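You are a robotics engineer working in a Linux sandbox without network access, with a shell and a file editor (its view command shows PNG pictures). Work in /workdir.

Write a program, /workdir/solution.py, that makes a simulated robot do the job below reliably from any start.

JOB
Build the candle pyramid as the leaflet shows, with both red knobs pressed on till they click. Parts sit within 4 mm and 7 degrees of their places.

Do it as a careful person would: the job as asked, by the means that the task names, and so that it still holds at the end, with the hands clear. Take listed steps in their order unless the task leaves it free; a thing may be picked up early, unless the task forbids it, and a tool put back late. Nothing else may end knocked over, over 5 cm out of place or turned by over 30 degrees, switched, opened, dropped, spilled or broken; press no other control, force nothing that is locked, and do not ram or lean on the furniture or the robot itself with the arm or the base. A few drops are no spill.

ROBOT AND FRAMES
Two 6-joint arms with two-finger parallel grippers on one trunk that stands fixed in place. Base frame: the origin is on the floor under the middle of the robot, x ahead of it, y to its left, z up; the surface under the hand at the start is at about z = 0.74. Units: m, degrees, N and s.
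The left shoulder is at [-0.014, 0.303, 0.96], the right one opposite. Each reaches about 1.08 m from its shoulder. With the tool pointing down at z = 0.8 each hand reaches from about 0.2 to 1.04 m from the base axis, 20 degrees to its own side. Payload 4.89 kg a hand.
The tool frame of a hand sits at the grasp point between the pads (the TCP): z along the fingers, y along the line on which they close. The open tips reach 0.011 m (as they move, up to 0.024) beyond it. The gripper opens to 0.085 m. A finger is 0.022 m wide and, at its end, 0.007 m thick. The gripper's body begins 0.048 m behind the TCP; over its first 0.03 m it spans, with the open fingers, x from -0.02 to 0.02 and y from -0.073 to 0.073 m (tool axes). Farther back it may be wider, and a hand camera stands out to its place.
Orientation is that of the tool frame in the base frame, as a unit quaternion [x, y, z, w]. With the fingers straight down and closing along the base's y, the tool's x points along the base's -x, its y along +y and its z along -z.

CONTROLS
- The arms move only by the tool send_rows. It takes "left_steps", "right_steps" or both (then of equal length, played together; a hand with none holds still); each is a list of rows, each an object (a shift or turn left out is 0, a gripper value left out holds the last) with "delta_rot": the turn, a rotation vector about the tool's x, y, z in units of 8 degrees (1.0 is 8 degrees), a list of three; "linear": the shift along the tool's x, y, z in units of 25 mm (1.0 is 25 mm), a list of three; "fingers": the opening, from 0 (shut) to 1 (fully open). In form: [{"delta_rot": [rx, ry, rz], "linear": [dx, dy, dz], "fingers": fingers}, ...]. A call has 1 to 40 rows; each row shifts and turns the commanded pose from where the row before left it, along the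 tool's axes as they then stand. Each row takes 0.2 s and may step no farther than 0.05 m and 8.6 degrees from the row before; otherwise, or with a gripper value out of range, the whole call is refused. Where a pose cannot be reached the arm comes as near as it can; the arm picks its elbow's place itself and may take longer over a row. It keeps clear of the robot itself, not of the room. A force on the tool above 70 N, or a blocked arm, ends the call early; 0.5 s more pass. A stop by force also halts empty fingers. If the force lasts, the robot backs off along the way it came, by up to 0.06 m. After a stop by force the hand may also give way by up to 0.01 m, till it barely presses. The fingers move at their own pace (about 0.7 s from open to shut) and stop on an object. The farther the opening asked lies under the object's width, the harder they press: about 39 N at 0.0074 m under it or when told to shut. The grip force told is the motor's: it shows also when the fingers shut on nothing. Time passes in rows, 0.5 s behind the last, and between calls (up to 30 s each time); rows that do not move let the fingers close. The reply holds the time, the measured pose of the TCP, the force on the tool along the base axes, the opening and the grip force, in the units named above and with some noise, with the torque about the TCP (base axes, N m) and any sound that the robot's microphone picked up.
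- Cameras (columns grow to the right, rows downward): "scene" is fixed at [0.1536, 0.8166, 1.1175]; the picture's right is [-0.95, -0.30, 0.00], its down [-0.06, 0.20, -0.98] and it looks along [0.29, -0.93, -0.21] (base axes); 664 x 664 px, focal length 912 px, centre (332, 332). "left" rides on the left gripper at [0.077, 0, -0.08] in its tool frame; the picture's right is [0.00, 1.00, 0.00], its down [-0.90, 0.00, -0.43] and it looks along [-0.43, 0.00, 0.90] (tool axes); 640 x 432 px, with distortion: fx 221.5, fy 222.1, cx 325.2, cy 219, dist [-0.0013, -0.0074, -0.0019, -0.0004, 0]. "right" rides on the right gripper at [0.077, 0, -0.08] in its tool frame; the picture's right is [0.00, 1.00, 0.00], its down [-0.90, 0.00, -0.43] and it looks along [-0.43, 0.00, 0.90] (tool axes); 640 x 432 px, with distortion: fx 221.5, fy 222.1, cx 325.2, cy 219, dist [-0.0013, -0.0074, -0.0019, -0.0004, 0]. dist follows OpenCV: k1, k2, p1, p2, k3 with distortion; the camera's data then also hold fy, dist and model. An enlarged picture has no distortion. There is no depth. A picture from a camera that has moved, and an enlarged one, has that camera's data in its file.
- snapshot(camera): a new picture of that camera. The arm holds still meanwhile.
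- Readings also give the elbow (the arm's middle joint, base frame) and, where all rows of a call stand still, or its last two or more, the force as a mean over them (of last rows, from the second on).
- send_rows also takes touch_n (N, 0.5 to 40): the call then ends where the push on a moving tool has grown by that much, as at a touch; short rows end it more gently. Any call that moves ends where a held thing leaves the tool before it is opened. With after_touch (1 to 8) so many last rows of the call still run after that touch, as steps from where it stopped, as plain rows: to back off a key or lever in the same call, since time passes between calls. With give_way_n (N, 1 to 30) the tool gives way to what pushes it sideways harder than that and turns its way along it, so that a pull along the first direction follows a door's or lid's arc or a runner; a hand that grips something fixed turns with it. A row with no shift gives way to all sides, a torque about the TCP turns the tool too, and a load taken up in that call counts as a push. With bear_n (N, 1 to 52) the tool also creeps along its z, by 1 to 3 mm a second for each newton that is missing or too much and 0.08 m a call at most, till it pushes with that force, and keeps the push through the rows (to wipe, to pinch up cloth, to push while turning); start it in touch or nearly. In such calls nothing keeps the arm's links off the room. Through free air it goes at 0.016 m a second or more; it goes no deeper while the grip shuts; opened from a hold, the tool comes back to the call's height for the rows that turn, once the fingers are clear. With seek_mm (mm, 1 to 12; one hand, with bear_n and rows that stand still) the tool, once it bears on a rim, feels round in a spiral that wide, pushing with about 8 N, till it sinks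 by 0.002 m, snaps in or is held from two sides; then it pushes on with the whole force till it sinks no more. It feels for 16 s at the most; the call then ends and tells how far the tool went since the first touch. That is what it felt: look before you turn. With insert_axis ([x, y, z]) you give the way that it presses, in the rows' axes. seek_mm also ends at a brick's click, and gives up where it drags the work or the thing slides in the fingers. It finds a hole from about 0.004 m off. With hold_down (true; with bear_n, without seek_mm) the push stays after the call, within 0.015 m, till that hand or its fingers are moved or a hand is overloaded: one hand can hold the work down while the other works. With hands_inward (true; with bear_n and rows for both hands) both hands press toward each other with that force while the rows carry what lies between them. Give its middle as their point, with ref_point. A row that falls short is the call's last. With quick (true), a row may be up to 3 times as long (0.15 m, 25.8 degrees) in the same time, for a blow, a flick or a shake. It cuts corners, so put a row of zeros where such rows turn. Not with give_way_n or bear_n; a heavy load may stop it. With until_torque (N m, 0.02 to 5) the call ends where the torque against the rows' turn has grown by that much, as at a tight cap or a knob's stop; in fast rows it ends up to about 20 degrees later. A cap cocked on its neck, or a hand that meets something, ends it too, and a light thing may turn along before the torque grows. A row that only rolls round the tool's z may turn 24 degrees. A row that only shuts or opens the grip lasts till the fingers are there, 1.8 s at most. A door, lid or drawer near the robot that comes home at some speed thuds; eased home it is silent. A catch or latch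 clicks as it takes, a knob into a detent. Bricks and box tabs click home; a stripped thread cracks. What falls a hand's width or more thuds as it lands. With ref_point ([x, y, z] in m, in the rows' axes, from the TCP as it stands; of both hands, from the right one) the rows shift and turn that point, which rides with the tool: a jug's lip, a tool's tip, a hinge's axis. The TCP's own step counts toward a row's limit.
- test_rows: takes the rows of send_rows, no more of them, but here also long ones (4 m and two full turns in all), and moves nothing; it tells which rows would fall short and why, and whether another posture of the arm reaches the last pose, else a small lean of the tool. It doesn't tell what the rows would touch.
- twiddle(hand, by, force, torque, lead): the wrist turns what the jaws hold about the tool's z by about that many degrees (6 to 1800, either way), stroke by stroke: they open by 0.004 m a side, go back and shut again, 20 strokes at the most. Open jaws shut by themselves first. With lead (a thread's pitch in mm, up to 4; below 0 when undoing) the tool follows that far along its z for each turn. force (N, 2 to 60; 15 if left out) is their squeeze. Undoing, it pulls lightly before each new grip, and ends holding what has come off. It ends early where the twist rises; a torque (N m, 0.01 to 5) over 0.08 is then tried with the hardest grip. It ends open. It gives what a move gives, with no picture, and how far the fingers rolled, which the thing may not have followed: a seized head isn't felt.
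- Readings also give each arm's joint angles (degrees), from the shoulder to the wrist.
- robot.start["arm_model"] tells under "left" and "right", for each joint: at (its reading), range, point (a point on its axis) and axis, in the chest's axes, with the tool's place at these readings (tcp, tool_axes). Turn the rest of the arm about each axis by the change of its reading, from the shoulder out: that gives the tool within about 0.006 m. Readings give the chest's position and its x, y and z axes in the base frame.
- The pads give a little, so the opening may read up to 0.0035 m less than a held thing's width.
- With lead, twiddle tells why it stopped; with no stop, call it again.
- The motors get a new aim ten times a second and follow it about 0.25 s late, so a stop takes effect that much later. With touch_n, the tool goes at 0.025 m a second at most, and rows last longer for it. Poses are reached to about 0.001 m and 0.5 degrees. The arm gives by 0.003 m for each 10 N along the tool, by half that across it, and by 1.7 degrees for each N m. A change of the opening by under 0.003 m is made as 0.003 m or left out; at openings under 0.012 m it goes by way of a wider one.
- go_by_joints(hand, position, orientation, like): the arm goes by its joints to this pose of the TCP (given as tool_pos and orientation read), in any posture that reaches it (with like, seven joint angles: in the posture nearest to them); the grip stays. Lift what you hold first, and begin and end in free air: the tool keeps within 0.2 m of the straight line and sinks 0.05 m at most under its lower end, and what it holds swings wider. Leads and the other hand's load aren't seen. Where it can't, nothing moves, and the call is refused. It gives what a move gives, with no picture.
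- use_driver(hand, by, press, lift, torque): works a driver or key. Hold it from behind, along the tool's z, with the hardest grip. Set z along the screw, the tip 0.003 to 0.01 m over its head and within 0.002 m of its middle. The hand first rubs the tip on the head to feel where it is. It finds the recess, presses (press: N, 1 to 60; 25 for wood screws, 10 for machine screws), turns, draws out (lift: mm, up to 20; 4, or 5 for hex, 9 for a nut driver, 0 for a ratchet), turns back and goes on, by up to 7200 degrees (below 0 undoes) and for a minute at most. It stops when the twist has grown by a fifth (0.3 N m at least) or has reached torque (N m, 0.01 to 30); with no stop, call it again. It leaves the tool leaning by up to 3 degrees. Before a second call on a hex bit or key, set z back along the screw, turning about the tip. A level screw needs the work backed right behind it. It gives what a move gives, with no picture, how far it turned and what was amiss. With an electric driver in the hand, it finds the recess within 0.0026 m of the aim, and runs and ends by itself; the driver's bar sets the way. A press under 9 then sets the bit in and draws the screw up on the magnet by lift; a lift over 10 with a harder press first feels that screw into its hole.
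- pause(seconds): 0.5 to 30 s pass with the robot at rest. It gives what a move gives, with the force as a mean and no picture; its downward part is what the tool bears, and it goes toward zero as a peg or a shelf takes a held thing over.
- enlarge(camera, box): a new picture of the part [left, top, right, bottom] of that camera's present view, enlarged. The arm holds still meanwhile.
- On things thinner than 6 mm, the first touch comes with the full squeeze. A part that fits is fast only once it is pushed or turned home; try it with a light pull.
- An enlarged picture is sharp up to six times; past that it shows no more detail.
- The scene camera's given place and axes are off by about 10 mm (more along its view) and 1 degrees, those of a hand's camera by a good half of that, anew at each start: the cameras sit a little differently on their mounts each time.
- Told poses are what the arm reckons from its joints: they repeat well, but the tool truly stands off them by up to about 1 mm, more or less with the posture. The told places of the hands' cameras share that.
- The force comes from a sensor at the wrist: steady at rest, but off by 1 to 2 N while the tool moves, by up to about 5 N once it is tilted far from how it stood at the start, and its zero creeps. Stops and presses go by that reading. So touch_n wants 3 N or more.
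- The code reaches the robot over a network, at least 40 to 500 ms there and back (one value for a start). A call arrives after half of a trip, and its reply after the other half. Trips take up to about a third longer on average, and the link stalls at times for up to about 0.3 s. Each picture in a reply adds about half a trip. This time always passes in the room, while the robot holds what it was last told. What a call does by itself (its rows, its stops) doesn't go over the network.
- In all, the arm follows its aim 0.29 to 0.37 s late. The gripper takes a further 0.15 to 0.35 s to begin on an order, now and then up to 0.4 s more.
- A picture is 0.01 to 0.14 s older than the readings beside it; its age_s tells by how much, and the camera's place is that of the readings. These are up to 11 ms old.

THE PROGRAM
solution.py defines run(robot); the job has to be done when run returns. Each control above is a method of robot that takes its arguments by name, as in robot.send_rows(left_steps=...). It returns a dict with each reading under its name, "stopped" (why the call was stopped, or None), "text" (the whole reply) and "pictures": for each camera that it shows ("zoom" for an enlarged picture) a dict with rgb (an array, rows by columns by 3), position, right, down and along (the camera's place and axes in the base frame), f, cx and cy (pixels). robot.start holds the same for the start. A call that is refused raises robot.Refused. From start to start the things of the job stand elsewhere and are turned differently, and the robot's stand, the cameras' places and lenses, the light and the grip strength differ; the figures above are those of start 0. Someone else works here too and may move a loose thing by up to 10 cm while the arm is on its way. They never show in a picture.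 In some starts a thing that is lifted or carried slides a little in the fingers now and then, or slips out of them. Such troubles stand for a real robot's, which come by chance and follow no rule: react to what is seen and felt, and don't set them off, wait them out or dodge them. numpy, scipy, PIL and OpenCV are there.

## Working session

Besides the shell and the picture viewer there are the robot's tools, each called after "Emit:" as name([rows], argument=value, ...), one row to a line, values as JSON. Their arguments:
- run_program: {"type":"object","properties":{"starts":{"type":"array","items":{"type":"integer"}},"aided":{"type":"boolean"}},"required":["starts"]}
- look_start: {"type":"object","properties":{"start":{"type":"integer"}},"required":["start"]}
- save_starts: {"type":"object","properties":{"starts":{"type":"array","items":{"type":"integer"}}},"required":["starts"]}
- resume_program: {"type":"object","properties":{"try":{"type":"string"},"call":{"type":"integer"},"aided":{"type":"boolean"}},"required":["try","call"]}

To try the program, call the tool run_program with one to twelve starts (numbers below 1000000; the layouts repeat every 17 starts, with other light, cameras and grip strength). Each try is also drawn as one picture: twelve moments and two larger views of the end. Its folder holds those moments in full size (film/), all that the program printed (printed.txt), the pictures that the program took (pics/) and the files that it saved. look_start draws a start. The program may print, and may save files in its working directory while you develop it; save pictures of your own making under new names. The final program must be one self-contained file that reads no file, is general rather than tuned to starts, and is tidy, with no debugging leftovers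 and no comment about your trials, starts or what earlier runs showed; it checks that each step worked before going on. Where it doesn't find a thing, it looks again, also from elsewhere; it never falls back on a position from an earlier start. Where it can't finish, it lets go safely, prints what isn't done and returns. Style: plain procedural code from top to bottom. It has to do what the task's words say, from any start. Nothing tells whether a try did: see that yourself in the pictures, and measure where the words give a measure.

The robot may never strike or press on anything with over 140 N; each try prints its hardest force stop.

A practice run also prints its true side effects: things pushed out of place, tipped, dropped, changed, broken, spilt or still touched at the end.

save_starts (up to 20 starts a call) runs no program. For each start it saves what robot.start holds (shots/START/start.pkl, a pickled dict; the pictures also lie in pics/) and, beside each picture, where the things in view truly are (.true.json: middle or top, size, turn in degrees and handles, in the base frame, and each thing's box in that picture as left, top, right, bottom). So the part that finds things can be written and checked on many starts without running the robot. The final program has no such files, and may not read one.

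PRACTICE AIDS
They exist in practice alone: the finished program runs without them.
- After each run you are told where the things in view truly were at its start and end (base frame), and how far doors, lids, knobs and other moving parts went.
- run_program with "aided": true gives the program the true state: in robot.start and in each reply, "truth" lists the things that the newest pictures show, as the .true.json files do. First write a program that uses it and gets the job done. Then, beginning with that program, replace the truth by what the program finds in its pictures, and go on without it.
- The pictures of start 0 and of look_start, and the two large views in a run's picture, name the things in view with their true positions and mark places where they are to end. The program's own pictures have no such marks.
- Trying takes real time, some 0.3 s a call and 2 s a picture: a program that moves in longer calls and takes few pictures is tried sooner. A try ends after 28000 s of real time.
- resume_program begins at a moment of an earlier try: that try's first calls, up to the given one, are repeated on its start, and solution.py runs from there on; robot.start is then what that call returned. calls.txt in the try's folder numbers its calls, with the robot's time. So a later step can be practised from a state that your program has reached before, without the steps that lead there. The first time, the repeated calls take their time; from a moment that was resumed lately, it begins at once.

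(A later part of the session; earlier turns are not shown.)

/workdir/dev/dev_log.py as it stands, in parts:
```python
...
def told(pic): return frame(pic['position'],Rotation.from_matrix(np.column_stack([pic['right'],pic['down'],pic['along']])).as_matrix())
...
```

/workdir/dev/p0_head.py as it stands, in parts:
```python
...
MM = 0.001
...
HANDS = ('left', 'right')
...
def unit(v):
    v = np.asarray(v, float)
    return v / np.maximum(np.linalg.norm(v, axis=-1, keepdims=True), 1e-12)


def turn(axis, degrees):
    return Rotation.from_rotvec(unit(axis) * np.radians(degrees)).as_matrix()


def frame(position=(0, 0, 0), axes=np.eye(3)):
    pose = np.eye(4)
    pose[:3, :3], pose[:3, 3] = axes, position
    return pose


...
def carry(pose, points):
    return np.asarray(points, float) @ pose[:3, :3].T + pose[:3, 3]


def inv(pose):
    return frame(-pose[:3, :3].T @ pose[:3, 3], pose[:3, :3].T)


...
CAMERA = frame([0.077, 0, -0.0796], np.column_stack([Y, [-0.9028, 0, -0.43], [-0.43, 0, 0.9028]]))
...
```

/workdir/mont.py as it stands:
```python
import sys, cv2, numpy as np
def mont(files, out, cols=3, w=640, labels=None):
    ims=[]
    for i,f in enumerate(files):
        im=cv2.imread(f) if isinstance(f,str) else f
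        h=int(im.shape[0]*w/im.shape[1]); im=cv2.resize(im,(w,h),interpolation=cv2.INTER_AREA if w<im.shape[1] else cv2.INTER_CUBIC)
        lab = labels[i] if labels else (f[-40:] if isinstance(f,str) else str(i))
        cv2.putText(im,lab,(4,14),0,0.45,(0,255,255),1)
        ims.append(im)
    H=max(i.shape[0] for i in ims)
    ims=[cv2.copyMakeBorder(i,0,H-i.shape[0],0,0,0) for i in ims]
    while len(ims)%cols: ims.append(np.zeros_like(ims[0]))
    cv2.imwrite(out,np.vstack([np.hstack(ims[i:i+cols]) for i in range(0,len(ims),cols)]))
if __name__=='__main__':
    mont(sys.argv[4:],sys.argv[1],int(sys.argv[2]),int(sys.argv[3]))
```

```bash
cd /workdir/dev && cat > p1_fit.py <<'EOF'


def features(rgb):
    log = np.log(cv2.GaussianBlur(rgb.astype(np.float32), (0, 0), 0.7) + 12)
    r, g, b = cv2.split(log)
    return cv2.merge([(r + g + b) / 3, 2.0 * (r - g), 1.5 * (g - b)])


def project(view, points):
    local = carry(inv(view['camera']), points)
    return view['centre'] + view['f'] * local[..., :2] / np.maximum(local[..., 2:], 0.01)


def sample(image, pixels):
    flat = pixels.reshape(-1, pixels.shape[-2], 2).astype(np.float32)
    out = cv2.remap(image, flat, None, cv2.INTER_LINEAR, borderMode=cv2.BORDER_REPLICATE)
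    return out.reshape(pixels.shape[:-1] + image.shape[2:])


def circle(x, y, z, radius, n=32):
    a = np.arange(n) * 2 * np.pi / n
    ring = np.column_stack([np.cos(a), np.sin(a), 0 * a])
    return np.hstack([[x, y, z] + radius * ring, np.cross(Z, ring)])


def polygon(corners, n=10):
    corners, t = np.asarray(corners, float), (np.arange(n)[:, None] + 0.5) / n
    return np.vstack([np.hstack([a + (b - a) * t, np.tile(unit(b - a), (n, 1))]) for a, b in zip(corners, np.roll(corners, -1, 0))])


def edge_offsets(view, pixels, normals, reach):
    t = np.arange(-np.ceil(reach) - 3, np.ceil(reach) + 3.1, 0.5)
    along = normals[:, ::-1] * [1, -1]
    line = pixels[:, None] + t[:, None] * normals[:, None]
    profile = np.mean([sample(view['image'], line + k * along[:, None]) for k in (-2, -1, 0, 1, 2)], axis=0)
    slope = ndimage.gaussian_filter1d(profile, 1.5, axis=1, order=1) * 2
    strength = np.linalg.norm(slope, axis=2)
    rated = np.sqrt(strength) * np.exp(-0.5 * (t / reach) ** 2)
    rated[:, 1:-1] *= (strength[:, 1:-1] > strength[:, :-2]) & (strength[:, 1:-1] >= strength[:, 2:])
    best, rows = rated[:, 1:-1].argmax(1) + 1, np.arange(len(pixels))
    a, b, c = (strength[rows, best + k] for k in (-1, 0, 1))
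    return t[best] + 0.25 * np.clip((c - a) / np.maximum(2 * b - a - c, 1e-9), -1, 1), b


def nudged(pose, step):
    return pose @ frame(step[:3], Rotation.from_rotvec(step[3:]).as_matrix())
EOF
cat > off.py <<'EOF'
import glob,sys,pickle
def load(f):
    d=pickle.load(open(f,'rb')); d['rgb']=cv2.imread(f[:-4]+'.png')[:,:,::-1].copy(); d['file']=f
    d['image']=features(d['rgb']); d['centre']=np.array([d['cx'],d['cy']])-0.5; d['told']=told(d); d['camera']=d['told']
    return d
def draw(view,pts,im=None,col=(0,255,0),scale=1):
    if im is None: im=cv2.resize(view['rgb'][:,:,::-1],None,fx=scale,fy=scale,interpolation=cv2.INTER_CUBIC)
    for u in project(view,pts): cv2.circle(im,tuple(np.round(((u+.5)*scale-.5)*16).astype(int).clip(-99999,99999).tolist()),14,col,-1,cv2.LINE_AA,4)
    return im
sys.path.append('/workdir')
from mont import mont
EOF
cat > t1.py <<'EOF'
for f in ('p0_head.py','p1_fit.py','dev_log.py','off.py'): exec(open('/workdir/dev/'+f).read())
from scipy.optimize import least_squares
def model(g):
    rc,ro,ri,co,ci,rp,ph,zr,fl=g
    c=[circle(rc*np.cos(a),rc*np.sin(a),zr,r) for a in np.radians([45,135,225,315]) for r in (ro,ri)]
    c+=[circle(0,0,zr,co),circle(0,0,zr,ci),circle(rp,0,0,ph),circle(-rp,0,0,ph)]
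    a=np.radians(22.5+45*np.arange(8)); c.append(polygon(np.column_stack([np.cos(a),np.sin(a),0*a])*fl/np.cos(np.pi/8)))
    return np.vstack(c)
g0=np.array([.072,.015,.0075,.022,.01075,.07,.0055,.002,.092])
def measure(v,pose,M,reach):
    P=carry(pose,M[:,:3]); u=project(v,P); t=unit(project(v,P+1e-4*M[:,3:]@pose[:3,:3].T)-u); n=t[:,::-1]*[1,-1]
    o,s=edge_offsets(v,u,n,reach); return u+o[:,None]*n,n,s
def fit6(v,pose,M,reaches):
    for reach in reaches:
        e,n,s=measure(v,pose,M,reach)
        r=least_squares(lambda x:((project(v,carry(nudged(pose,x),M[:,:3]))-e)*n).sum(1),np.zeros(6),loss='cauchy',f_scale=max(reach/5,.3),x_scale=[1e-3]*3+[1e-2]*3)
        pose=nudged(pose,r.x)
    return pose,np.median(abs(r.fun))
out={}
for run in sys.argv[1:]:
  for h in HANDS:
    V=[load(f) for f in sorted(glob.glob(f'/workdir/runs/{run}/x*cal_{h}*.pkl'))]
    ims=[]
    for v in V:
        best=None
        for dx,dy in itertools.product((-5,0,5),(-5,0,5)):
            p,e=fit6(v,frame([.639+dx*MM,.068+dy*MM,.76],turn(Z,-53)),model(g0),(14,10,8,6,4,3,2,2))
            if best is None or e<best[1]: best=p,e
            if e<.35: break
        v['base']=best[0]; print(h,best[0][:3,3],round(best[1],2),end=' | '); ims.append(draw(v,carry(best[0],model(g0)[:,:3])))
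    print()
    g=g0.copy()
    for it in range(3):
        E=[measure(v,v['base'],model(g),2) for v in V]
        def res(x):
            gg=g+x[:9]; gg[5]=.07; M=model(gg)
            return np.concatenate([((project(dict(v,f=v['f']*(1+x[9])),carry(nudged(v['base'],x[10+6*i:16+6*i]),M[:,:3]))-E[i][0])*E[i][1]).sum(1) for i,v in enumerate(V)]+[x[5:6]*1e3])
        r=least_squares(res,np.zeros(10+6*len(V)),loss='cauchy',f_scale=.3,x_scale='jac')
        g=g+r.x[:9]
        for i,v in enumerate(V): v['base']=nudged(v['base'],r.x[10+6*i:16+6*i])
    print('geom',g*1000,'df',r.x[9],np.median(abs(r.fun)))
    for v in V: v['base']=fit6(v,v['base'],model(g),(2,2))[0]
    for name,get in (('cmd',lambda v:v['cmd']@CAMERA),('tool',lambda v:v['tool']@CAMERA),('told',lambda v:v['told'])):
        def res(x):
            B=nudged(frame([.639,.068,.76],turn(Z,-53)),np.r_[x[6:9],0,0,x[9]])
            o=[]
            for v in V:
                b=nudged(get(v),x[:6])@inv(v['told'])@v['base']
                o.append(np.r_[(b-B)[:3,3]*1000,Rotation.from_matrix(b[:3,:3]@B[:3,:3].T).as_rotvec(degrees=True)*4])
            return np.array(o).ravel()
        r=least_squares(res,np.zeros(10),x_scale='jac')
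        print(run,h,name,'mount',r.x[:3]*1000,np.degrees(r.x[3:6]),'base',r.x[6:9]*1000,'rms',np.sqrt((r.fun.reshape(-1,6)**2).mean(0))/[1,1,1,4,4,4])
mont(ims,'/workdir/v/a.png',3,640)
EOF
python3 t1.py 007_start1 007_start18
```

```text
left [0.6322 0.0688 0.7593] 0.35 | left [0.633  0.0685 0.7595] 0.34 | left [0.6384 0.062  0.759 ] 0.41 | left [0.6464 0.0653 0.7596] 0.33 | left [0.6367 0.0763 0.7592] 0.45 | left [0.6452 0.0749 0.7596] 0.36 | left [0.6326 0.0687 0.7558] 0.5 | left [0.6372 0.0628 0.7616] 0.34 | left [0.6356 0.0757 0.7568] 0.51 | 
geom [72.1668 14.9712  7.5995 22.2117 10.6256 70.      5.1474  1.1011 91.9475] df -0.008337596169614915 0.2562963248891052
007_start1 left cmd mount [3.6698 3.7389 2.7326] [-0.5364 -0.0491  0.4813] base [-0.7731  1.2496  0.8958] rms [0.3325 0.5491 0.2305 0.1515 0.1584 0.097 ]
007_start1 left tool mount [3.8414 3.4683 3.0743] [-0.5761 -0.0956  0.5714] base [-1.1911  0.5826 -0.3434] rms [0.1156 0.1252 0.1547 0.125  0.0997 0.0742]
007_start1 left told mount [3.8274 3.426  3.1627] [-0.5505 -0.088   0.5867] base [-0.4546  1.6993 -0.6357] rms [0.094  0.0807 0.1742 0.114  0.0995 0.0405]
right [0.6472 0.073  0.7487] 0.29 | right [0.6472 0.0732 0.7487] 0.33 | right [0.6363 0.0779 0.749 ] 0.3 | right [0.6282 0.0692 0.7491] 0.29 | right [0.6468 0.0614 0.7491] 0.39 | right [0.6354 0.0577 0.749 ] 0.44 | right [0.6501 0.0743 0.7539] 0.47 | right [0.6385 0.0741 0.7459] 0.25 | right [0.6501 0.0613 0.7531] 0.45 | 
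geom [72.1101 14.9177  7.5188 22.1602 10.5916 70.      5.0848  1.205  91.9424] df -0.010054937298512681 0.22330073404926762
007_start1 right cmd mount [ -2.0055  -5.7759 -13.2549] [-0.1588  0.3969 -0.1289] base [-0.0094 -0.0829 -0.2058] rms [0.248  0.4594 0.2917 0.0808 0.1005 0.1342]
007_start1 right tool mount [ -1.7289  -5.354  -13.9529] [-0.0952  0.2895 -0.2186] base [-0.6048 -0.2842 -0.0932] rms [0.1192 0.1745 0.1767 0.0849 0.057  0.0344]
007_start1 right told mount [ -1.5542  -5.7626 -13.4238] [-0.1193  0.2631 -0.1292] base [-0.0225 -0.515  -0.7737] rms [0.0712 0.0894 0.201  0.0553 0.0303 0.0168]
left [0.6344 0.0653 0.7585] 0.36 | left [0.6341 0.065  0.7583] 0.29 | left [0.6416 0.064  0.7582] 0.35 | left [0.6447 0.0705 0.7583] 0.35 | left [0.6325 0.072  0.7583] 0.4 | left [0.6387 0.076  0.7581] 0.36 | left [0.6348 0.0651 0.7576] 0.5 | left [0.6403 0.0638 0.7592] 0.31 | left [0.6326 0.0712 0.7574] 0.49 | 
geom [72.1665 14.9949  7.6761 22.2486 10.6621 70.      5.2363  1.1438 91.9501] df -0.00462924641786257 0.21795763076173802
007_start18 left cmd mount [ 6.8611  1.7384 -0.1346] [-0.2448 -0.221  -0.3303] base [0.2547 0.3952 0.5561] rms [0.2746 0.198  0.3022 0.1235 0.1327 0.0742]
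007_start18 left tool mount [ 7.0726  1.8545 -0.2421] [-0.1774 -0.2631 -0.2266] base [-0.159 -0.125  0.33 ] rms [0.1073 0.1327 0.0478 0.0867 0.0635 0.0624]
007_start18 left told mount [6.7764 1.4237 0.2662] [-0.1675 -0.2047 -0.356 ] base [-1.6406  0.6111 -0.534 ] rms [0.1052 0.0742 0.1938 0.0879 0.0966 0.0299]
right [0.6328 0.0722 0.7641] 0.38 | right [0.6325 0.0719 0.7641] 0.43 | right [0.634  0.0638 0.7639] 0.33 | right [0.6422 0.062  0.7637] 0.41 | right [0.64   0.0759 0.764 ] 0.41 | right [0.6463 0.0706 0.7638] 0.56 | right [0.6308 0.0711 0.7622] 0.5 | right [0.6336 0.0671 0.7652] 0.34 | right [0.6373 0.0771 0.7626] 0.53 | 
geom [72.1152 14.8898  7.5164 22.1665 10.6    70.      5.0593  1.2389 91.9632] df -0.006678875891186523 0.27736845126957327
007_start18 right cmd mount [-5.7958  1.8902  5.1415] [-0.0999 -0.0791  0.348 ] base [-0.633  -0.1654  1.8952] rms [0.3376 0.3611 0.4927 0.1828 0.1667 0.092 ]
007_start18 right tool mount [-5.9242  1.3357  6.2371] [-0.0333 -0.0192  0.2745] base [-0.5209 -0.0415 -0.2477] rms [0.104  0.0914 0.1541 0.0934 0.0709 0.0429]
007_start18 right told mount [-6.0395  1.0318  6.7754] [-0.0076 -0.0066  0.2386] base [-0.5107  0.7091 -1.1396] rms [0.1371 0.1338 0.2127 0.0985 0.1369 0.0164]
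```

```bash
cd /workdir/dev && cat > t2.py <<'EOF'
src=open('/workdir/dev/t1.py').read().split('out={}')[0]; exec(src)
def model2(g):
    rc,ro,ri,co,ci,rp,ph,zr,fl,zc=g
    c=[];k=[]
    for a in np.radians([45,135,225,315]):
        c+=[circle(rc*np.cos(a),rc*np.sin(a),zr,ro),circle(rc*np.cos(a),rc*np.sin(a),zr,ri)*[1,1,1,-1,-1,-1]]
    c+=[circle(0,0,zc,co),circle(0,0,zc,ci)*[1,1,1,-1,-1,-1],circle(rp,0,0,ph)*[1,1,1,-1,-1,-1],circle(-rp,0,0,ph)*[1,1,1,-1,-1,-1]]
    a=np.radians(22.5+45*np.arange(8)); c.append(polygon(np.column_stack([np.cos(a),np.sin(a),0*a])*fl/np.cos(np.pi/8)))
    return np.vstack(c)
for run in sys.argv[1:]:
  for h in HANDS:
    V=[load(f) for f in sorted(glob.glob(f'/workdir/runs/{run}/x*cal_{h}*.pkl'))]
    for v in V:
        best=None
        for dx,dy in itertools.product((-5,0,5),(-5,0,5)):
            p,e=fit6(v,frame([.639+dx*MM,.068+dy*MM,.76],turn(Z,-53)),model(g0),(14,10,8,6,4,3,2,2))
            if best is None or e<best[1]: best=p,e
            if e<.4: break
        v['base']=best[0]
    g=np.r_[g0,.002]
    M=model2(g)
    K=[]
    for v in V:
        eye=carry(inv(v['base']),v['camera'][:3,3]); K.append((np.cross(M[:,3:],Z)*(eye-M[:,:3])).sum(1)<0)
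        K[-1][-80-64:]=True
    for it in range(3):
        E=[measure(v,v['base'],model2(g)[k],2) for v,k in zip(V,K)]
        def res(x):
            gg=g+x[:10]; gg[5]=.07; M=model2(gg)
            return np.concatenate([((project(dict(v,f=v['f']*(1+x[10])),carry(nudged(v['base'],x[11+6*i:17+6*i]),M[K[i],:3]))-E[i][0])*E[i][1]).sum(1) for i,v in enumerate(V)]+[x[5:6]*1e3])
        r=least_squares(res,np.zeros(11+6*len(V)),loss='cauchy',f_scale=.3,x_scale='jac')
        g=g+r.x[:10]
        for i,v in enumerate(V): v['base']=nudged(v['base'],r.x[11+6*i:17+6*i]); v['f']*=1+r.x[10]
        if it==0: df=0
        df+=r.x[10]
    print('rc,ro,ri,co,ci,rp,ph,zr,fl,zc',g*1000,'df',df,np.median(abs(r.fun)))
EOF
python3 t2.py 007_start1 007_start18
cat > t3.py <<'EOF'
for f in ('p0_head.py','p1_fit.py','dev_log.py','off.py'): exec(open('/workdir/dev/'+f).read())
ims=[]
for n in ('tree','snow','candle','pillar','turn','knob','wheel'):
    v=load(glob.glob(f'/workdir/runs/006_start13/x*{n}_side.pkl')[0])
    z=carry(inv(v['camera']),v['tool'][:3,3])[2]
    print(n,v['rgb'].shape,'px/mm',v['f']/z/1000,z)
EOF
python3 t3.py
```

```text
rc,ro,ri,co,ci,rp,ph,zr,fl,zc [72.1248 14.8035  7.6417 21.7737 10.7563 70.      5.1607  1.382  91.9464  2.1915] df -0.003961192210292733 0.15214564658956753
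rc,ro,ri,co,ci,rp,ph,zr,fl,zc [72.1273 14.7831  7.5822 21.7998 10.6412 70.      5.1058  1.4122 91.9475  2.1736] df -0.007062903709380479 0.14718379929024306
rc,ro,ri,co,ci,rp,ph,zr,fl,zc [72.141  14.8591  7.7317 21.8226 10.8246 70.      5.2407  1.3689 91.9456  2.1746] df -0.003478250590205053 0.12849378882362994
rc,ro,ri,co,ci,rp,ph,zr,fl,zc [72.1226 14.7604  7.5176 21.7726 10.6052 70.      5.0625  1.4342 91.9665  2.2298] df -0.006559331127432105 0.1953350902186071Traceback (most recent call last):
  File "/workdir/dev/t3.py", line 5, in <module>
    z=carry(inv(v['camera']),v['tool'][:3,3])[2]
                             ~~~~~~~~~^^^^^^
TypeError: tuple indices must be integers or slices, not tuple
```

```bash
cd /workdir/dev && cat > p1_fit.py <<'EOF'


def project(view, points):
    local = carry(inv(view['camera']), points)
    return view['centre'] + view['f'] * local[..., :2] / np.maximum(local[..., 2:], 0.01)


def sample(image, pixels):
    flat = pixels.reshape(-1, pixels.shape[-2], 2).astype(np.float32)
    out = cv2.remap(image, flat, None, cv2.INTER_LINEAR, borderMode=cv2.BORDER_REPLICATE)
    return out.reshape(pixels.shape[:-1] + image.shape[2:])


def features(rgb):
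    return cv2.GaussianBlur(rgb.astype(np.float32), (0, 0), 0.7) + 12


def circle(x, y, z, radius, n=32):
    a = np.arange(n) * 2 * np.pi / n
    ring = np.column_stack([np.cos(a), np.sin(a), 0 * a])
    return np.hstack([[x, y, z] + radius * ring, np.cross(Z, ring)])


def polygon(corners, n=10):
    corners, t = np.asarray(corners, float), (np.arange(n)[:, None] + 0.5) / n
    return np.vstack([np.hstack([a + (b - a) * t, np.tile(unit(b - a), (n, 1))]) for a, b in zip(corners, np.roll(corners, -1, 0))])


def turned_outline(profile, eye, creases=()):
    """Points and tangents (mm) of the outline that a turned shape shows to the eye."""
    profile = np.array([(0, profile[0][1]), *profile, (0, profile[-1][1])], float)
    along = unit(np.diff(profile, axis=0))
    normals, bearing, far = along[:, ::-1] * [1, -1], np.arctan2(eye[1], eye[0]), np.hypot(eye[0], eye[1])
    spacing = max(1.0, profile[-1, 1] / 60)
    curves = []
    for i, (nr, nz) in enumerate(normals):
        (r, z), end = profile[i], profile[i + 1]
        limit = (nr * r - nz * (eye[2] - z)) / max(nr * far, 1e-9)
        n = int(np.linalg.norm(end - profile[i]) / spacing)
        if abs(limit) < 1 and n:
            line = profile[i] + (end - profile[i]) * (np.arange(n)[:, None] + 0.5) / n
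            for a in bearing + np.arccos(limit) * np.array([1, -1]):
                plane = np.array([[np.cos(a), np.sin(a), 0], Z])
                curves.append(np.hstack([line @ plane, np.tile(along[i] @ plane, (n, 1))]))
        if i:
            ring = circle(0, 0, z, r, int(np.clip(6 * r / spacing, 24, 64)))
            before, after = ((ring[:, :2] @ eye[:2] / r - r) * m[0] + (eye[2] - z) * m[1] > 0 for m in normals[i - 1:i + 1])
            bulges = normals[i - 1] @ along[i] < 0
            curves.append(ring[(before != after) & bulges | (before | after) & (z in creases)])
    curves = np.vstack(curves)
    ray = curves[:, None, :3] + unit(eye - curves[:, :3])[:, None] * np.geomspace(0.7, 120, 40)[:, None]
    radius = np.interp(ray[..., 2], profile[:, 1] + 1e-4 * np.arange(len(profile)), profile[:, 0])
    return curves[~(np.hypot(ray[..., 0], ray[..., 1]) < radius - 0.1).any(1)]


MIX = np.array([[1 / 3, 1 / 3, 1 / 3], [2, -2, 0], [0, 1.5, -1.5]], np.float32)


def edge_offsets(view, pixels, normals, reach):
    t = np.arange(-np.ceil(reach) - 3, np.ceil(reach) + 3.1, 0.5)
    along = normals[:, ::-1] * [1, -1]
    line = pixels[:, None] + t[:, None] * normals[:, None]
    profile = np.mean([sample(view['image'], line + k * along[:, None]) for k in (-2, -1, 0, 1, 2)], axis=0)
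    slope = 2 * ndimage.gaussian_filter1d(profile, 1.5, axis=1, order=1) / ndimage.gaussian_filter1d(profile, 10, axis=1)
    strength = np.linalg.norm(slope @ MIX.T, axis=2)
    rated = np.sqrt(strength) * np.exp(-0.5 * (t / reach) ** 2)
    rated[:, 1:-1] *= (strength[:, 1:-1] > strength[:, :-2]) & (strength[:, 1:-1] >= strength[:, 2:])
    best, rows = rated[:, 1:-1].argmax(1) + 1, np.arange(len(pixels))
    a, b, c = (strength[rows, best + k] for k in (-1, 0, 1))
    return t[best] + 0.25 * np.clip((c - a) / np.maximum(2 * b - a - c, 1e-9), -1, 1), b


def nudged(pose, step):
    return pose @ frame(step[:3], Rotation.from_rotvec(step[3:]).as_matrix())
EOF
cat > t3.py <<'EOF'
for f in ('p0_head.py','p1_fit.py','dev_log.py','off.py'): exec(open('/workdir/dev/'+f).read())
ims=[]
# metric rectified side views: 8 px/mm, ticks each mm
for n,z0,z1,rad in (('tree',-25,38,16),('snow',-25,38,16),('candle',-12,66,12),('pillar',-22,118,12),('turn',0,48,16),('knob',0,32,15),('wheel',5,56,24)):
    v=load(glob.glob(f'/workdir/runs/006_start13/x*{n}_side.pkl')[0])
    v['tool']=frame(*v['tool'])
    c=carry(inv(v['camera']),v['tool'][:3,3])
    print(n,v['rgb'].shape,'px/mm',v['f']/c[2]/1000,c)
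    im=v['rgb'][:,:,::-1]
    k=2 if n!='pillar' else 2
    w=int(rad*1.5*v['f']/c[2]/1000)
    cxp={'tree':290,'snow':292,'candle':286,'pillar':267,'turn':273,'knob':304,'wheel':262}[n]*664/480
    cr=im[:,int(cxp-w):int(cxp+w)]
    cr=cv2.resize(cr,None,fx=2,fy=2,interpolation=cv2.INTER_CUBIC)
    for y in range(0,cr.shape[0],20):
        cv2.line(cr,(0,y),(14 if y%100==0 else 6,y),(255,0,0),1)
    ims.append(cr)
cv2.imwrite('/workdir/v/a.png',np.hstack([i[:1328] for i in ims[:4]]))
cv2.imwrite('/workdir/v/b.png',np.hstack([i[:1328] for i in ims[4:]])[300:1000])
EOF
python3 t3.py
```

```text
tree (664, 664, 3) px/mm 8.301058859645037 [ 0.0002 -0.0195  0.4496]
snow (664, 664, 3) px/mm 8.288717728395383 [-0.0007 -0.0188  0.4503]
candle (664, 664, 3) px/mm 7.367269618250951 [-0.0011 -0.0198  0.4496]
pillar (664, 664, 3) px/mm 4.146801891605294 [-0.0003 -0.0196  0.45  ]
turn (664, 664, 3) px/mm 5.529257401787654 [-0.0019 -0.0212  0.45  ]
knob (664, 664, 3) px/mm 11.056746579063569 [-0.0045 -0.0179  0.4522]
wheel (664, 664, 3) px/mm 3.686109009254727 [-0.0024 -0.0237  0.4493]
```

View /workdir/v/a.png

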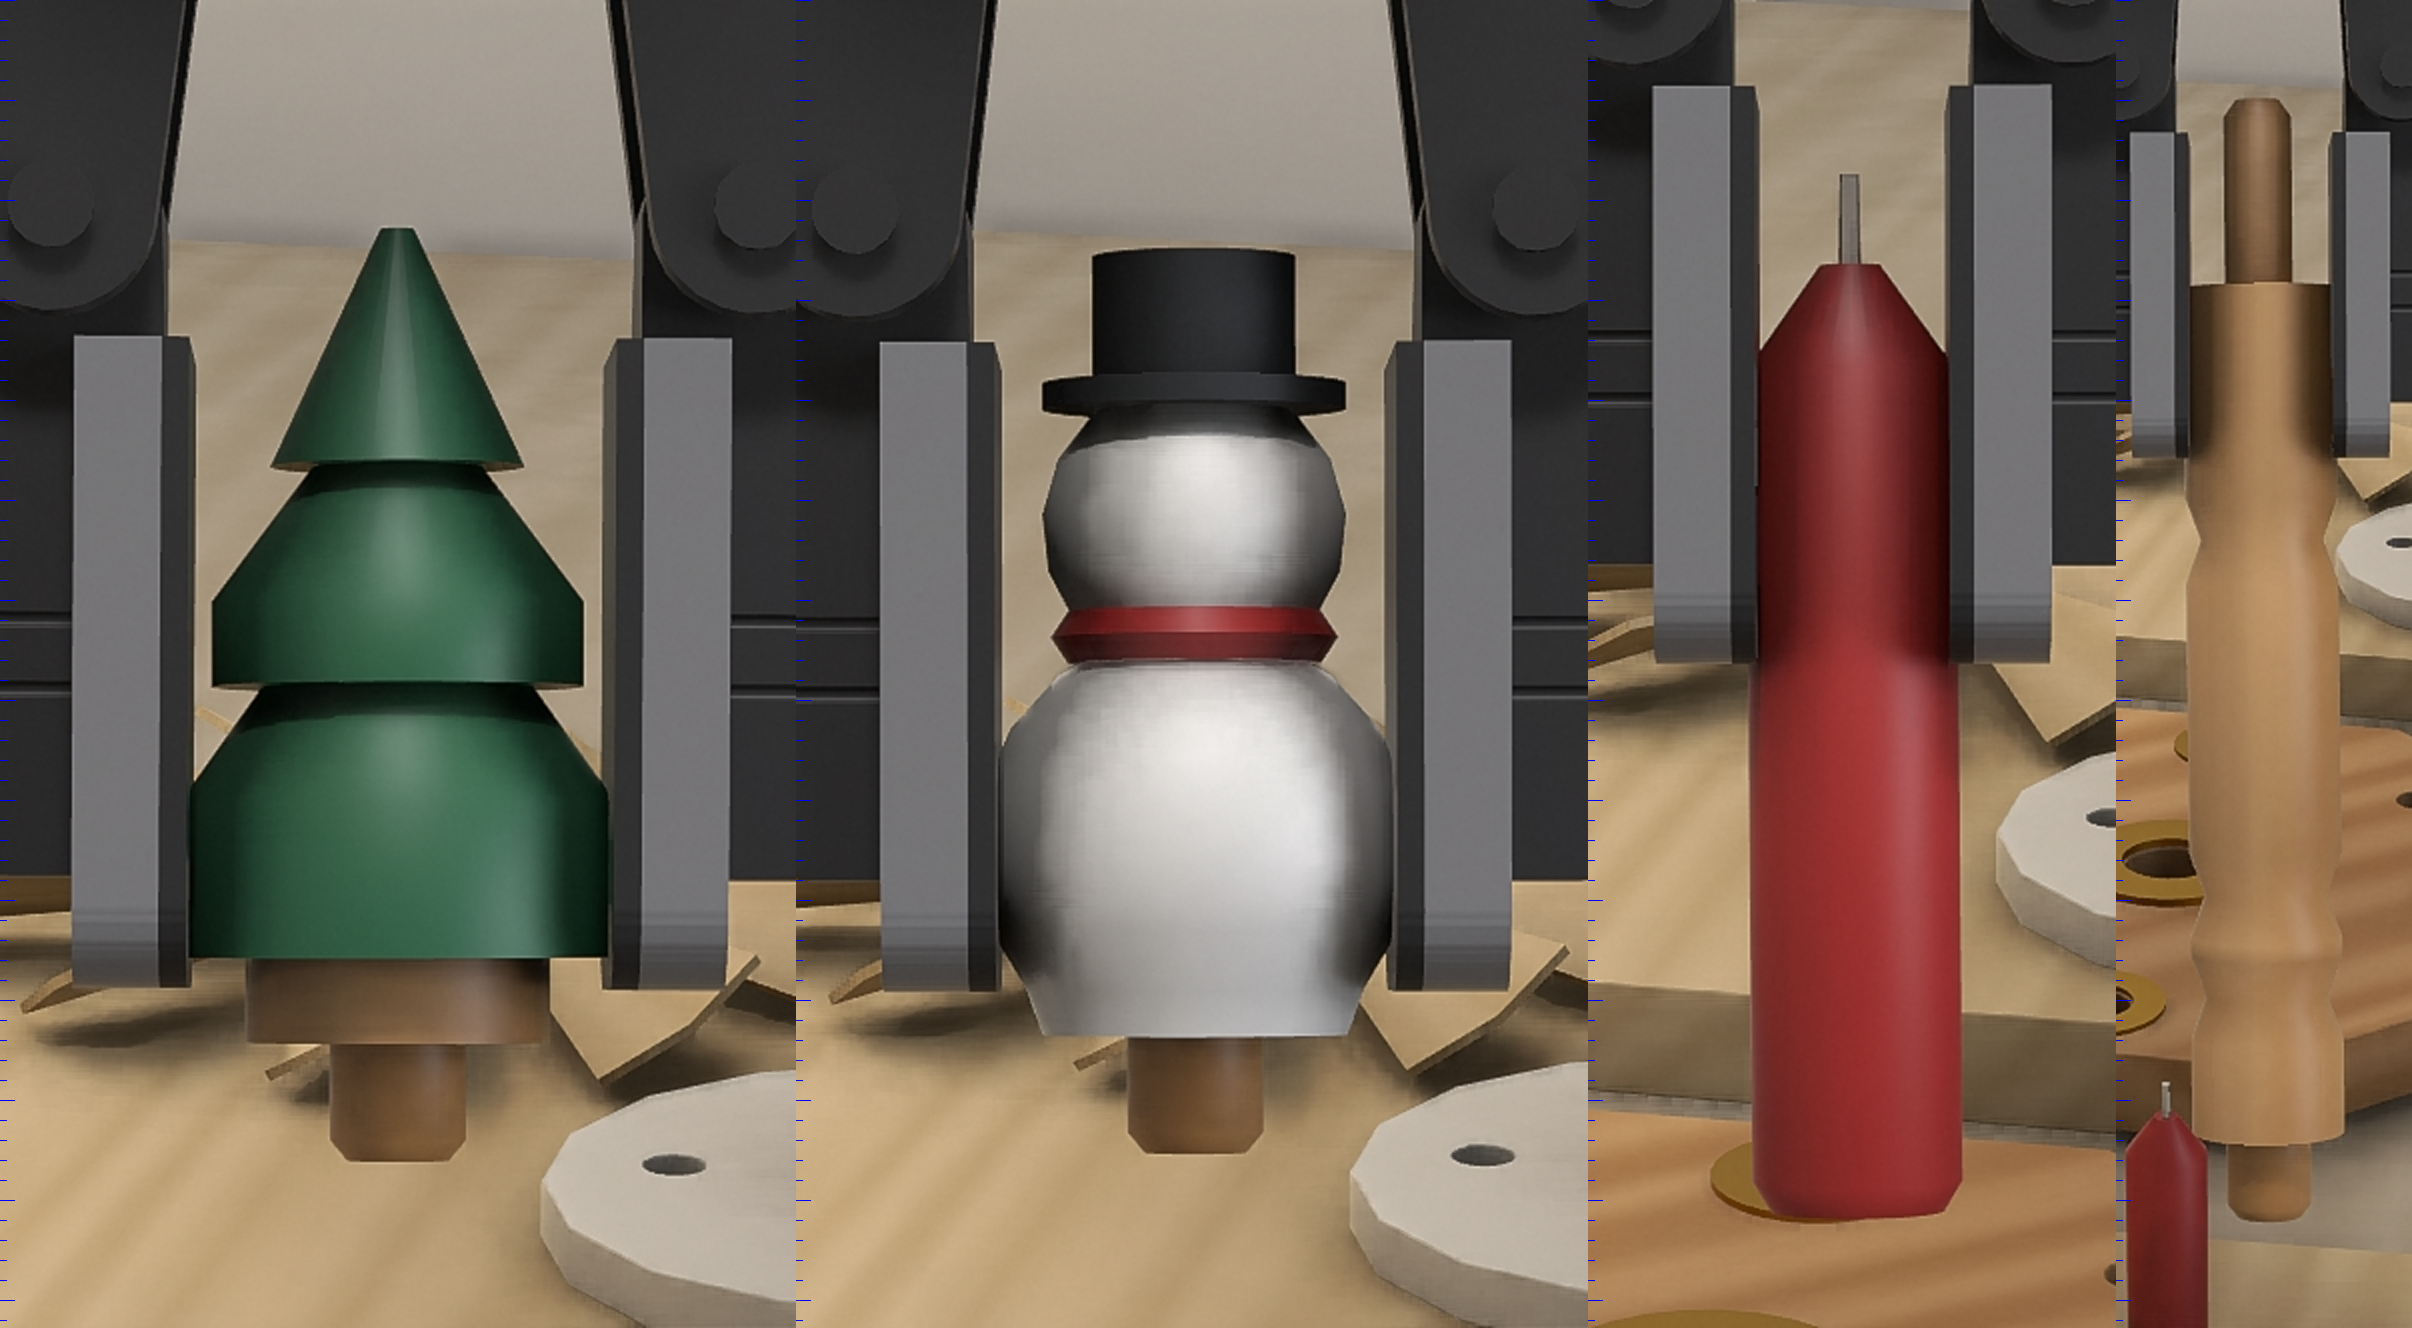

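View /workdir/v/b.png

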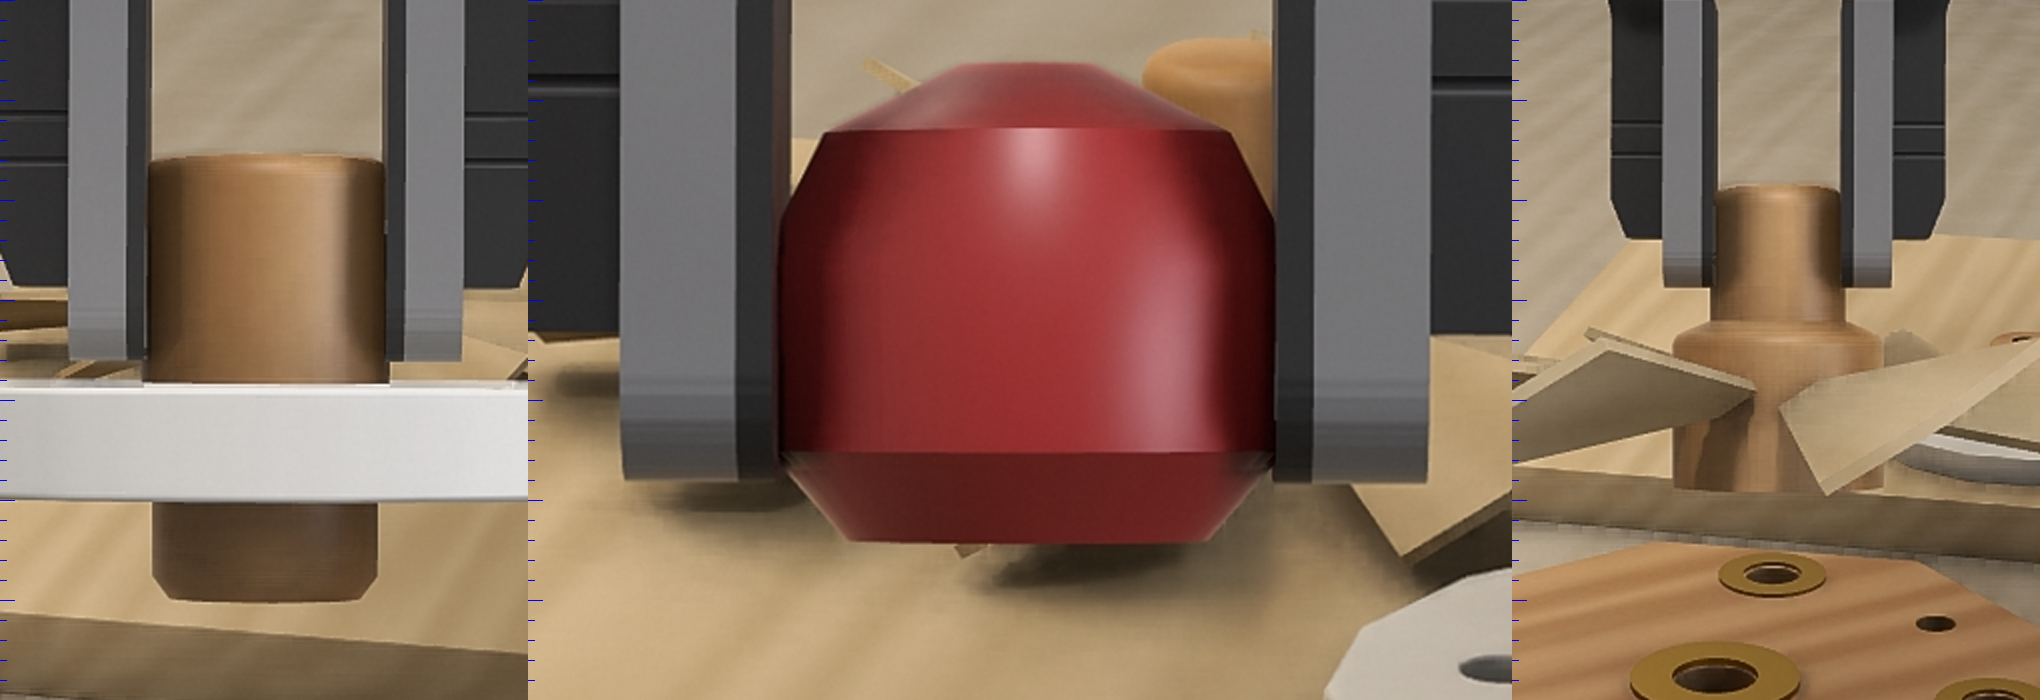

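```bash
cd /workdir; d=runs/006_start13; python3 mont.py v/c.png 2 960 $d/x036*png $d/x037*png
```

```text
(no output)
```

View /workdir/v/c.png

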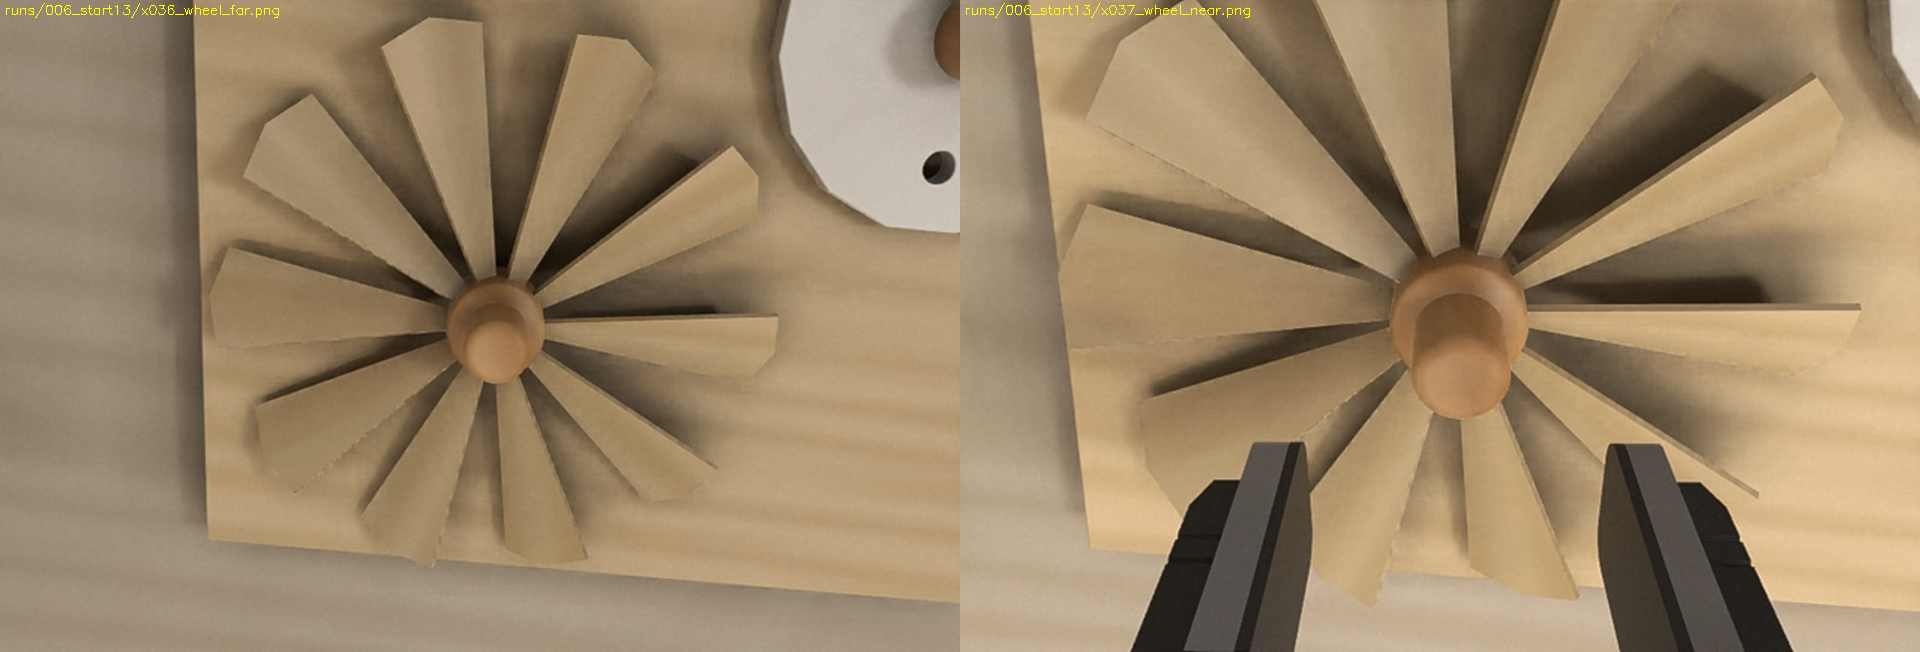

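```bash
cd /workdir/dev && cat > t4.py <<'EOF'
for f in ('p0_head.py','p1_fit.py','dev_log.py','off.py'): exec(open('/workdir/dev/'+f).read())
import json,collections
S=collections.defaultdict(list)
def proj(p,P):
    c=carry(inv(told(p)),P); x=c[...,:2]/c[...,2:]
    if 'dist' in p:
        r2=(x**2).sum(-1,keepdims=True); x=x*(1+p['dist'][0]*r2+p['dist'][1]*r2**2)
    return x*p['f']+[p['cx']-.5,p['cy']-.5]
for s in list(range(17))+[17,19,25,36,1002,5007]:
    st=pickle.load(open(f'/workdir/shots/{s}/start.pkl','rb'))
    for h in HANDS:
        p=st['pictures'][h]; T=json.load(open(f'/workdir/shots/{s}/pics/000_{h}.true.json'))['things']
        L=np.log(cv2.GaussianBlur(p['rgb'].astype(np.float32),(0,0),1)+4); F=np.dstack([L.mean(2),L[...,0]-L[...,1],L[...,1]-L[...,2]])
        def at(P):
            u=proj(p,np.atleast_2d(P)); ok=(u[:,0]>3)&(u[:,0]<636)&(u[:,1]>3)&(u[:,1]<262)
            u=u[ok].round().astype(int); return F[u[:,1],u[:,0]]
        b=[t for t in T if t['name']=='pyramid base']
        if not b: print('no base',s,h); continue
        c=np.array(b[0]['centre']); 
        tab=at(circle(c[0],c[1],.74,.125,60)[:,:3])
        if len(tab)<10: print('few',s,h); continue
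        ref=np.median(tab,0); S['table abs'].append(ref)
        S['base'].append(np.median(at(circle(c[0],c[1],.76,.04,20)[:,:3]),0)-ref)
        for t in T:
            n=t['name'].split()[-1]; c=np.array(t['centre'])
            if n=='turntable': v=at(circle(c[0],c[1],.767,.035,12)[:,:3]); w=at(circle(c[0],c[1],.758,.062,12)[:,:3]); S['board'].append(np.median(w,0)-ref) if len(w)>6 else 0
            elif n=='t-shirt': v=at(circle(c[0],c[1],.78,.03,12)[:,:3])
            elif n in('candle','knob','tree','beam'):
                v=at(circle(c[0],c[1],c[2],.006,12)[:,:3]); 
                if len(v): v=v[[v[:,1].argmax() if n in('candle','knob') else v[:,1].argmin()]]
            elif n=='pillar':
                v=at(circle(c[0],c[1],c[2],.006,12)[:,:3])
                if len(v): v=v[[v[:,1].argmax()]]
            else: continue
            if len(v): S[n].append(np.median(v,0)-ref)
for k,v in S.items():
    v=np.array(v); v=v[~np.isnan(v).any(1)]; print(f'{k:10s}',len(v),*[np.percentile(v[:,i],[3,25,50,75,97]).round(2) for i in range(3)])
# leaflet corners from scene pictures of starts 7 and 1, 9, 10
def ray(s,uv,scale=664/560):
    p=pickle.load(open(f'/workdir/shots/{s}/start.pkl','rb'))['pictures']['scene']; T=told(p)
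    return T[:3,3],T[:3,:3]@np.r_[(np.array(uv)*scale-332)/p['f'],1]
from scipy.optimize import least_squares
obs={7:[(269,183),(446,285),(535,160),(311,44)],1:[(289,238),(404,320),(478,178),(342,137)],2:[(275,282),(422,346),(482,191),(325,149)],10:[(107,328),(299,250),(243,85),(22,130)],14:[(67,288),(261,235),(206,89),(6,132)],12:[(287,290),(461,336),(521,173),(330,167)]}
def cor(x,g): 
    W,H,t=g; return carry(frame([x[0],x[1],.742],turn(Z,x[2])),[[0,W/2,0],[0,-W/2,0],[H*np.sin(t),-W/2,H*np.cos(t)],[H*np.sin(t),W/2,H*np.cos(t)]])
def res(x):
    o=[]
    for i,(s,U) in enumerate(obs.items()):
        C=cor(x[3+3*i:6+3*i],x[:3])
        for c,u in zip(C,U):
            a,d=ray(s,u); o.append(np.cross(c-a,unit(d)))
    return np.concatenate(o)
r=least_squares(res,np.r_[.4,.3,.5,[.8,.2,45]*len(obs)]); print(r.x[:2],np.degrees(r.x[2]),r.x[3:].reshape(-1,3),np.abs(r.fun).max())
EOF
python3 t4.py 2>&1 | grep -v Warn
```

```text
  return _methods._mean(a, axis=axis, dtype=dtype,
  ret = um.true_divide(
table abs  46 [4.78 4.85 4.91 5.   5.09] [0.04 0.08 0.1  0.11 0.15] [0.11 0.15 0.16 0.17 0.19]
base       45 [-0.21 -0.16 -0.12 -0.1  -0.05] [0.16 0.17 0.18 0.19 0.21] [0.21 0.22 0.23 0.26 0.29]
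candle     161 [-1.21 -1.07 -0.95 -0.85 -0.63] [0.49 0.92 0.96 0.99 1.06] [-0.07 -0.02  0.01  0.05  0.12]
pillar     75 [-0.8  -0.62 -0.54 -0.41 -0.22] [0.15 0.2  0.22 0.25 0.27] [0.2  0.25 0.3  0.33 0.4 ]
knob       16 [-1.07 -0.92 -0.84 -0.76 -0.43] [0.49 0.87 0.91 0.95 1.01] [-0.12 -0.08 -0.07 -0.05  0.16]
t-shirt    31 [-1.23 -1.04 -0.9  -0.8  -0.65] [-0.58 -0.55 -0.52 -0.47 -0.35] [0.03 0.07 0.09 0.1  0.14]
board      19 [-0.19 -0.08 -0.06 -0.02  0.09] [0.04 0.05 0.05 0.06 0.06] [0.1  0.12 0.12 0.13 0.13]
turntable  26 [-0.06  0.25  0.27  0.3   0.33] [-0.06 -0.06 -0.06 -0.05 -0.03] [-0.11 -0.1  -0.1  -0.09 -0.07]
beam       18 [-1.95 -1.53 -0.97 -0.78 -0.2 ] [-0.94 -0.72 -0.67 -0.61 -0.31] [0.03 0.17 0.18 0.28 0.32]
tree       34 [-1.17 -1.05 -0.91 -0.81 -0.72] [-0.7  -0.67 -0.64 -0.57 -0.34] [0.09 0.16 0.17 0.2  0.23]
[0.4168 0.3094] 28.57292804074002 [[ 0.8533  0.1811 47.4284]
 [ 0.8453  0.2199 38.7513]
 [ 0.9387  0.1245 48.3403]
 [ 0.7385  0.1639 42.2403]
 [ 0.9274  0.3492 41.8023]
 [ 0.8658  0.2217 53.0917]] 0.020891446932001186
```

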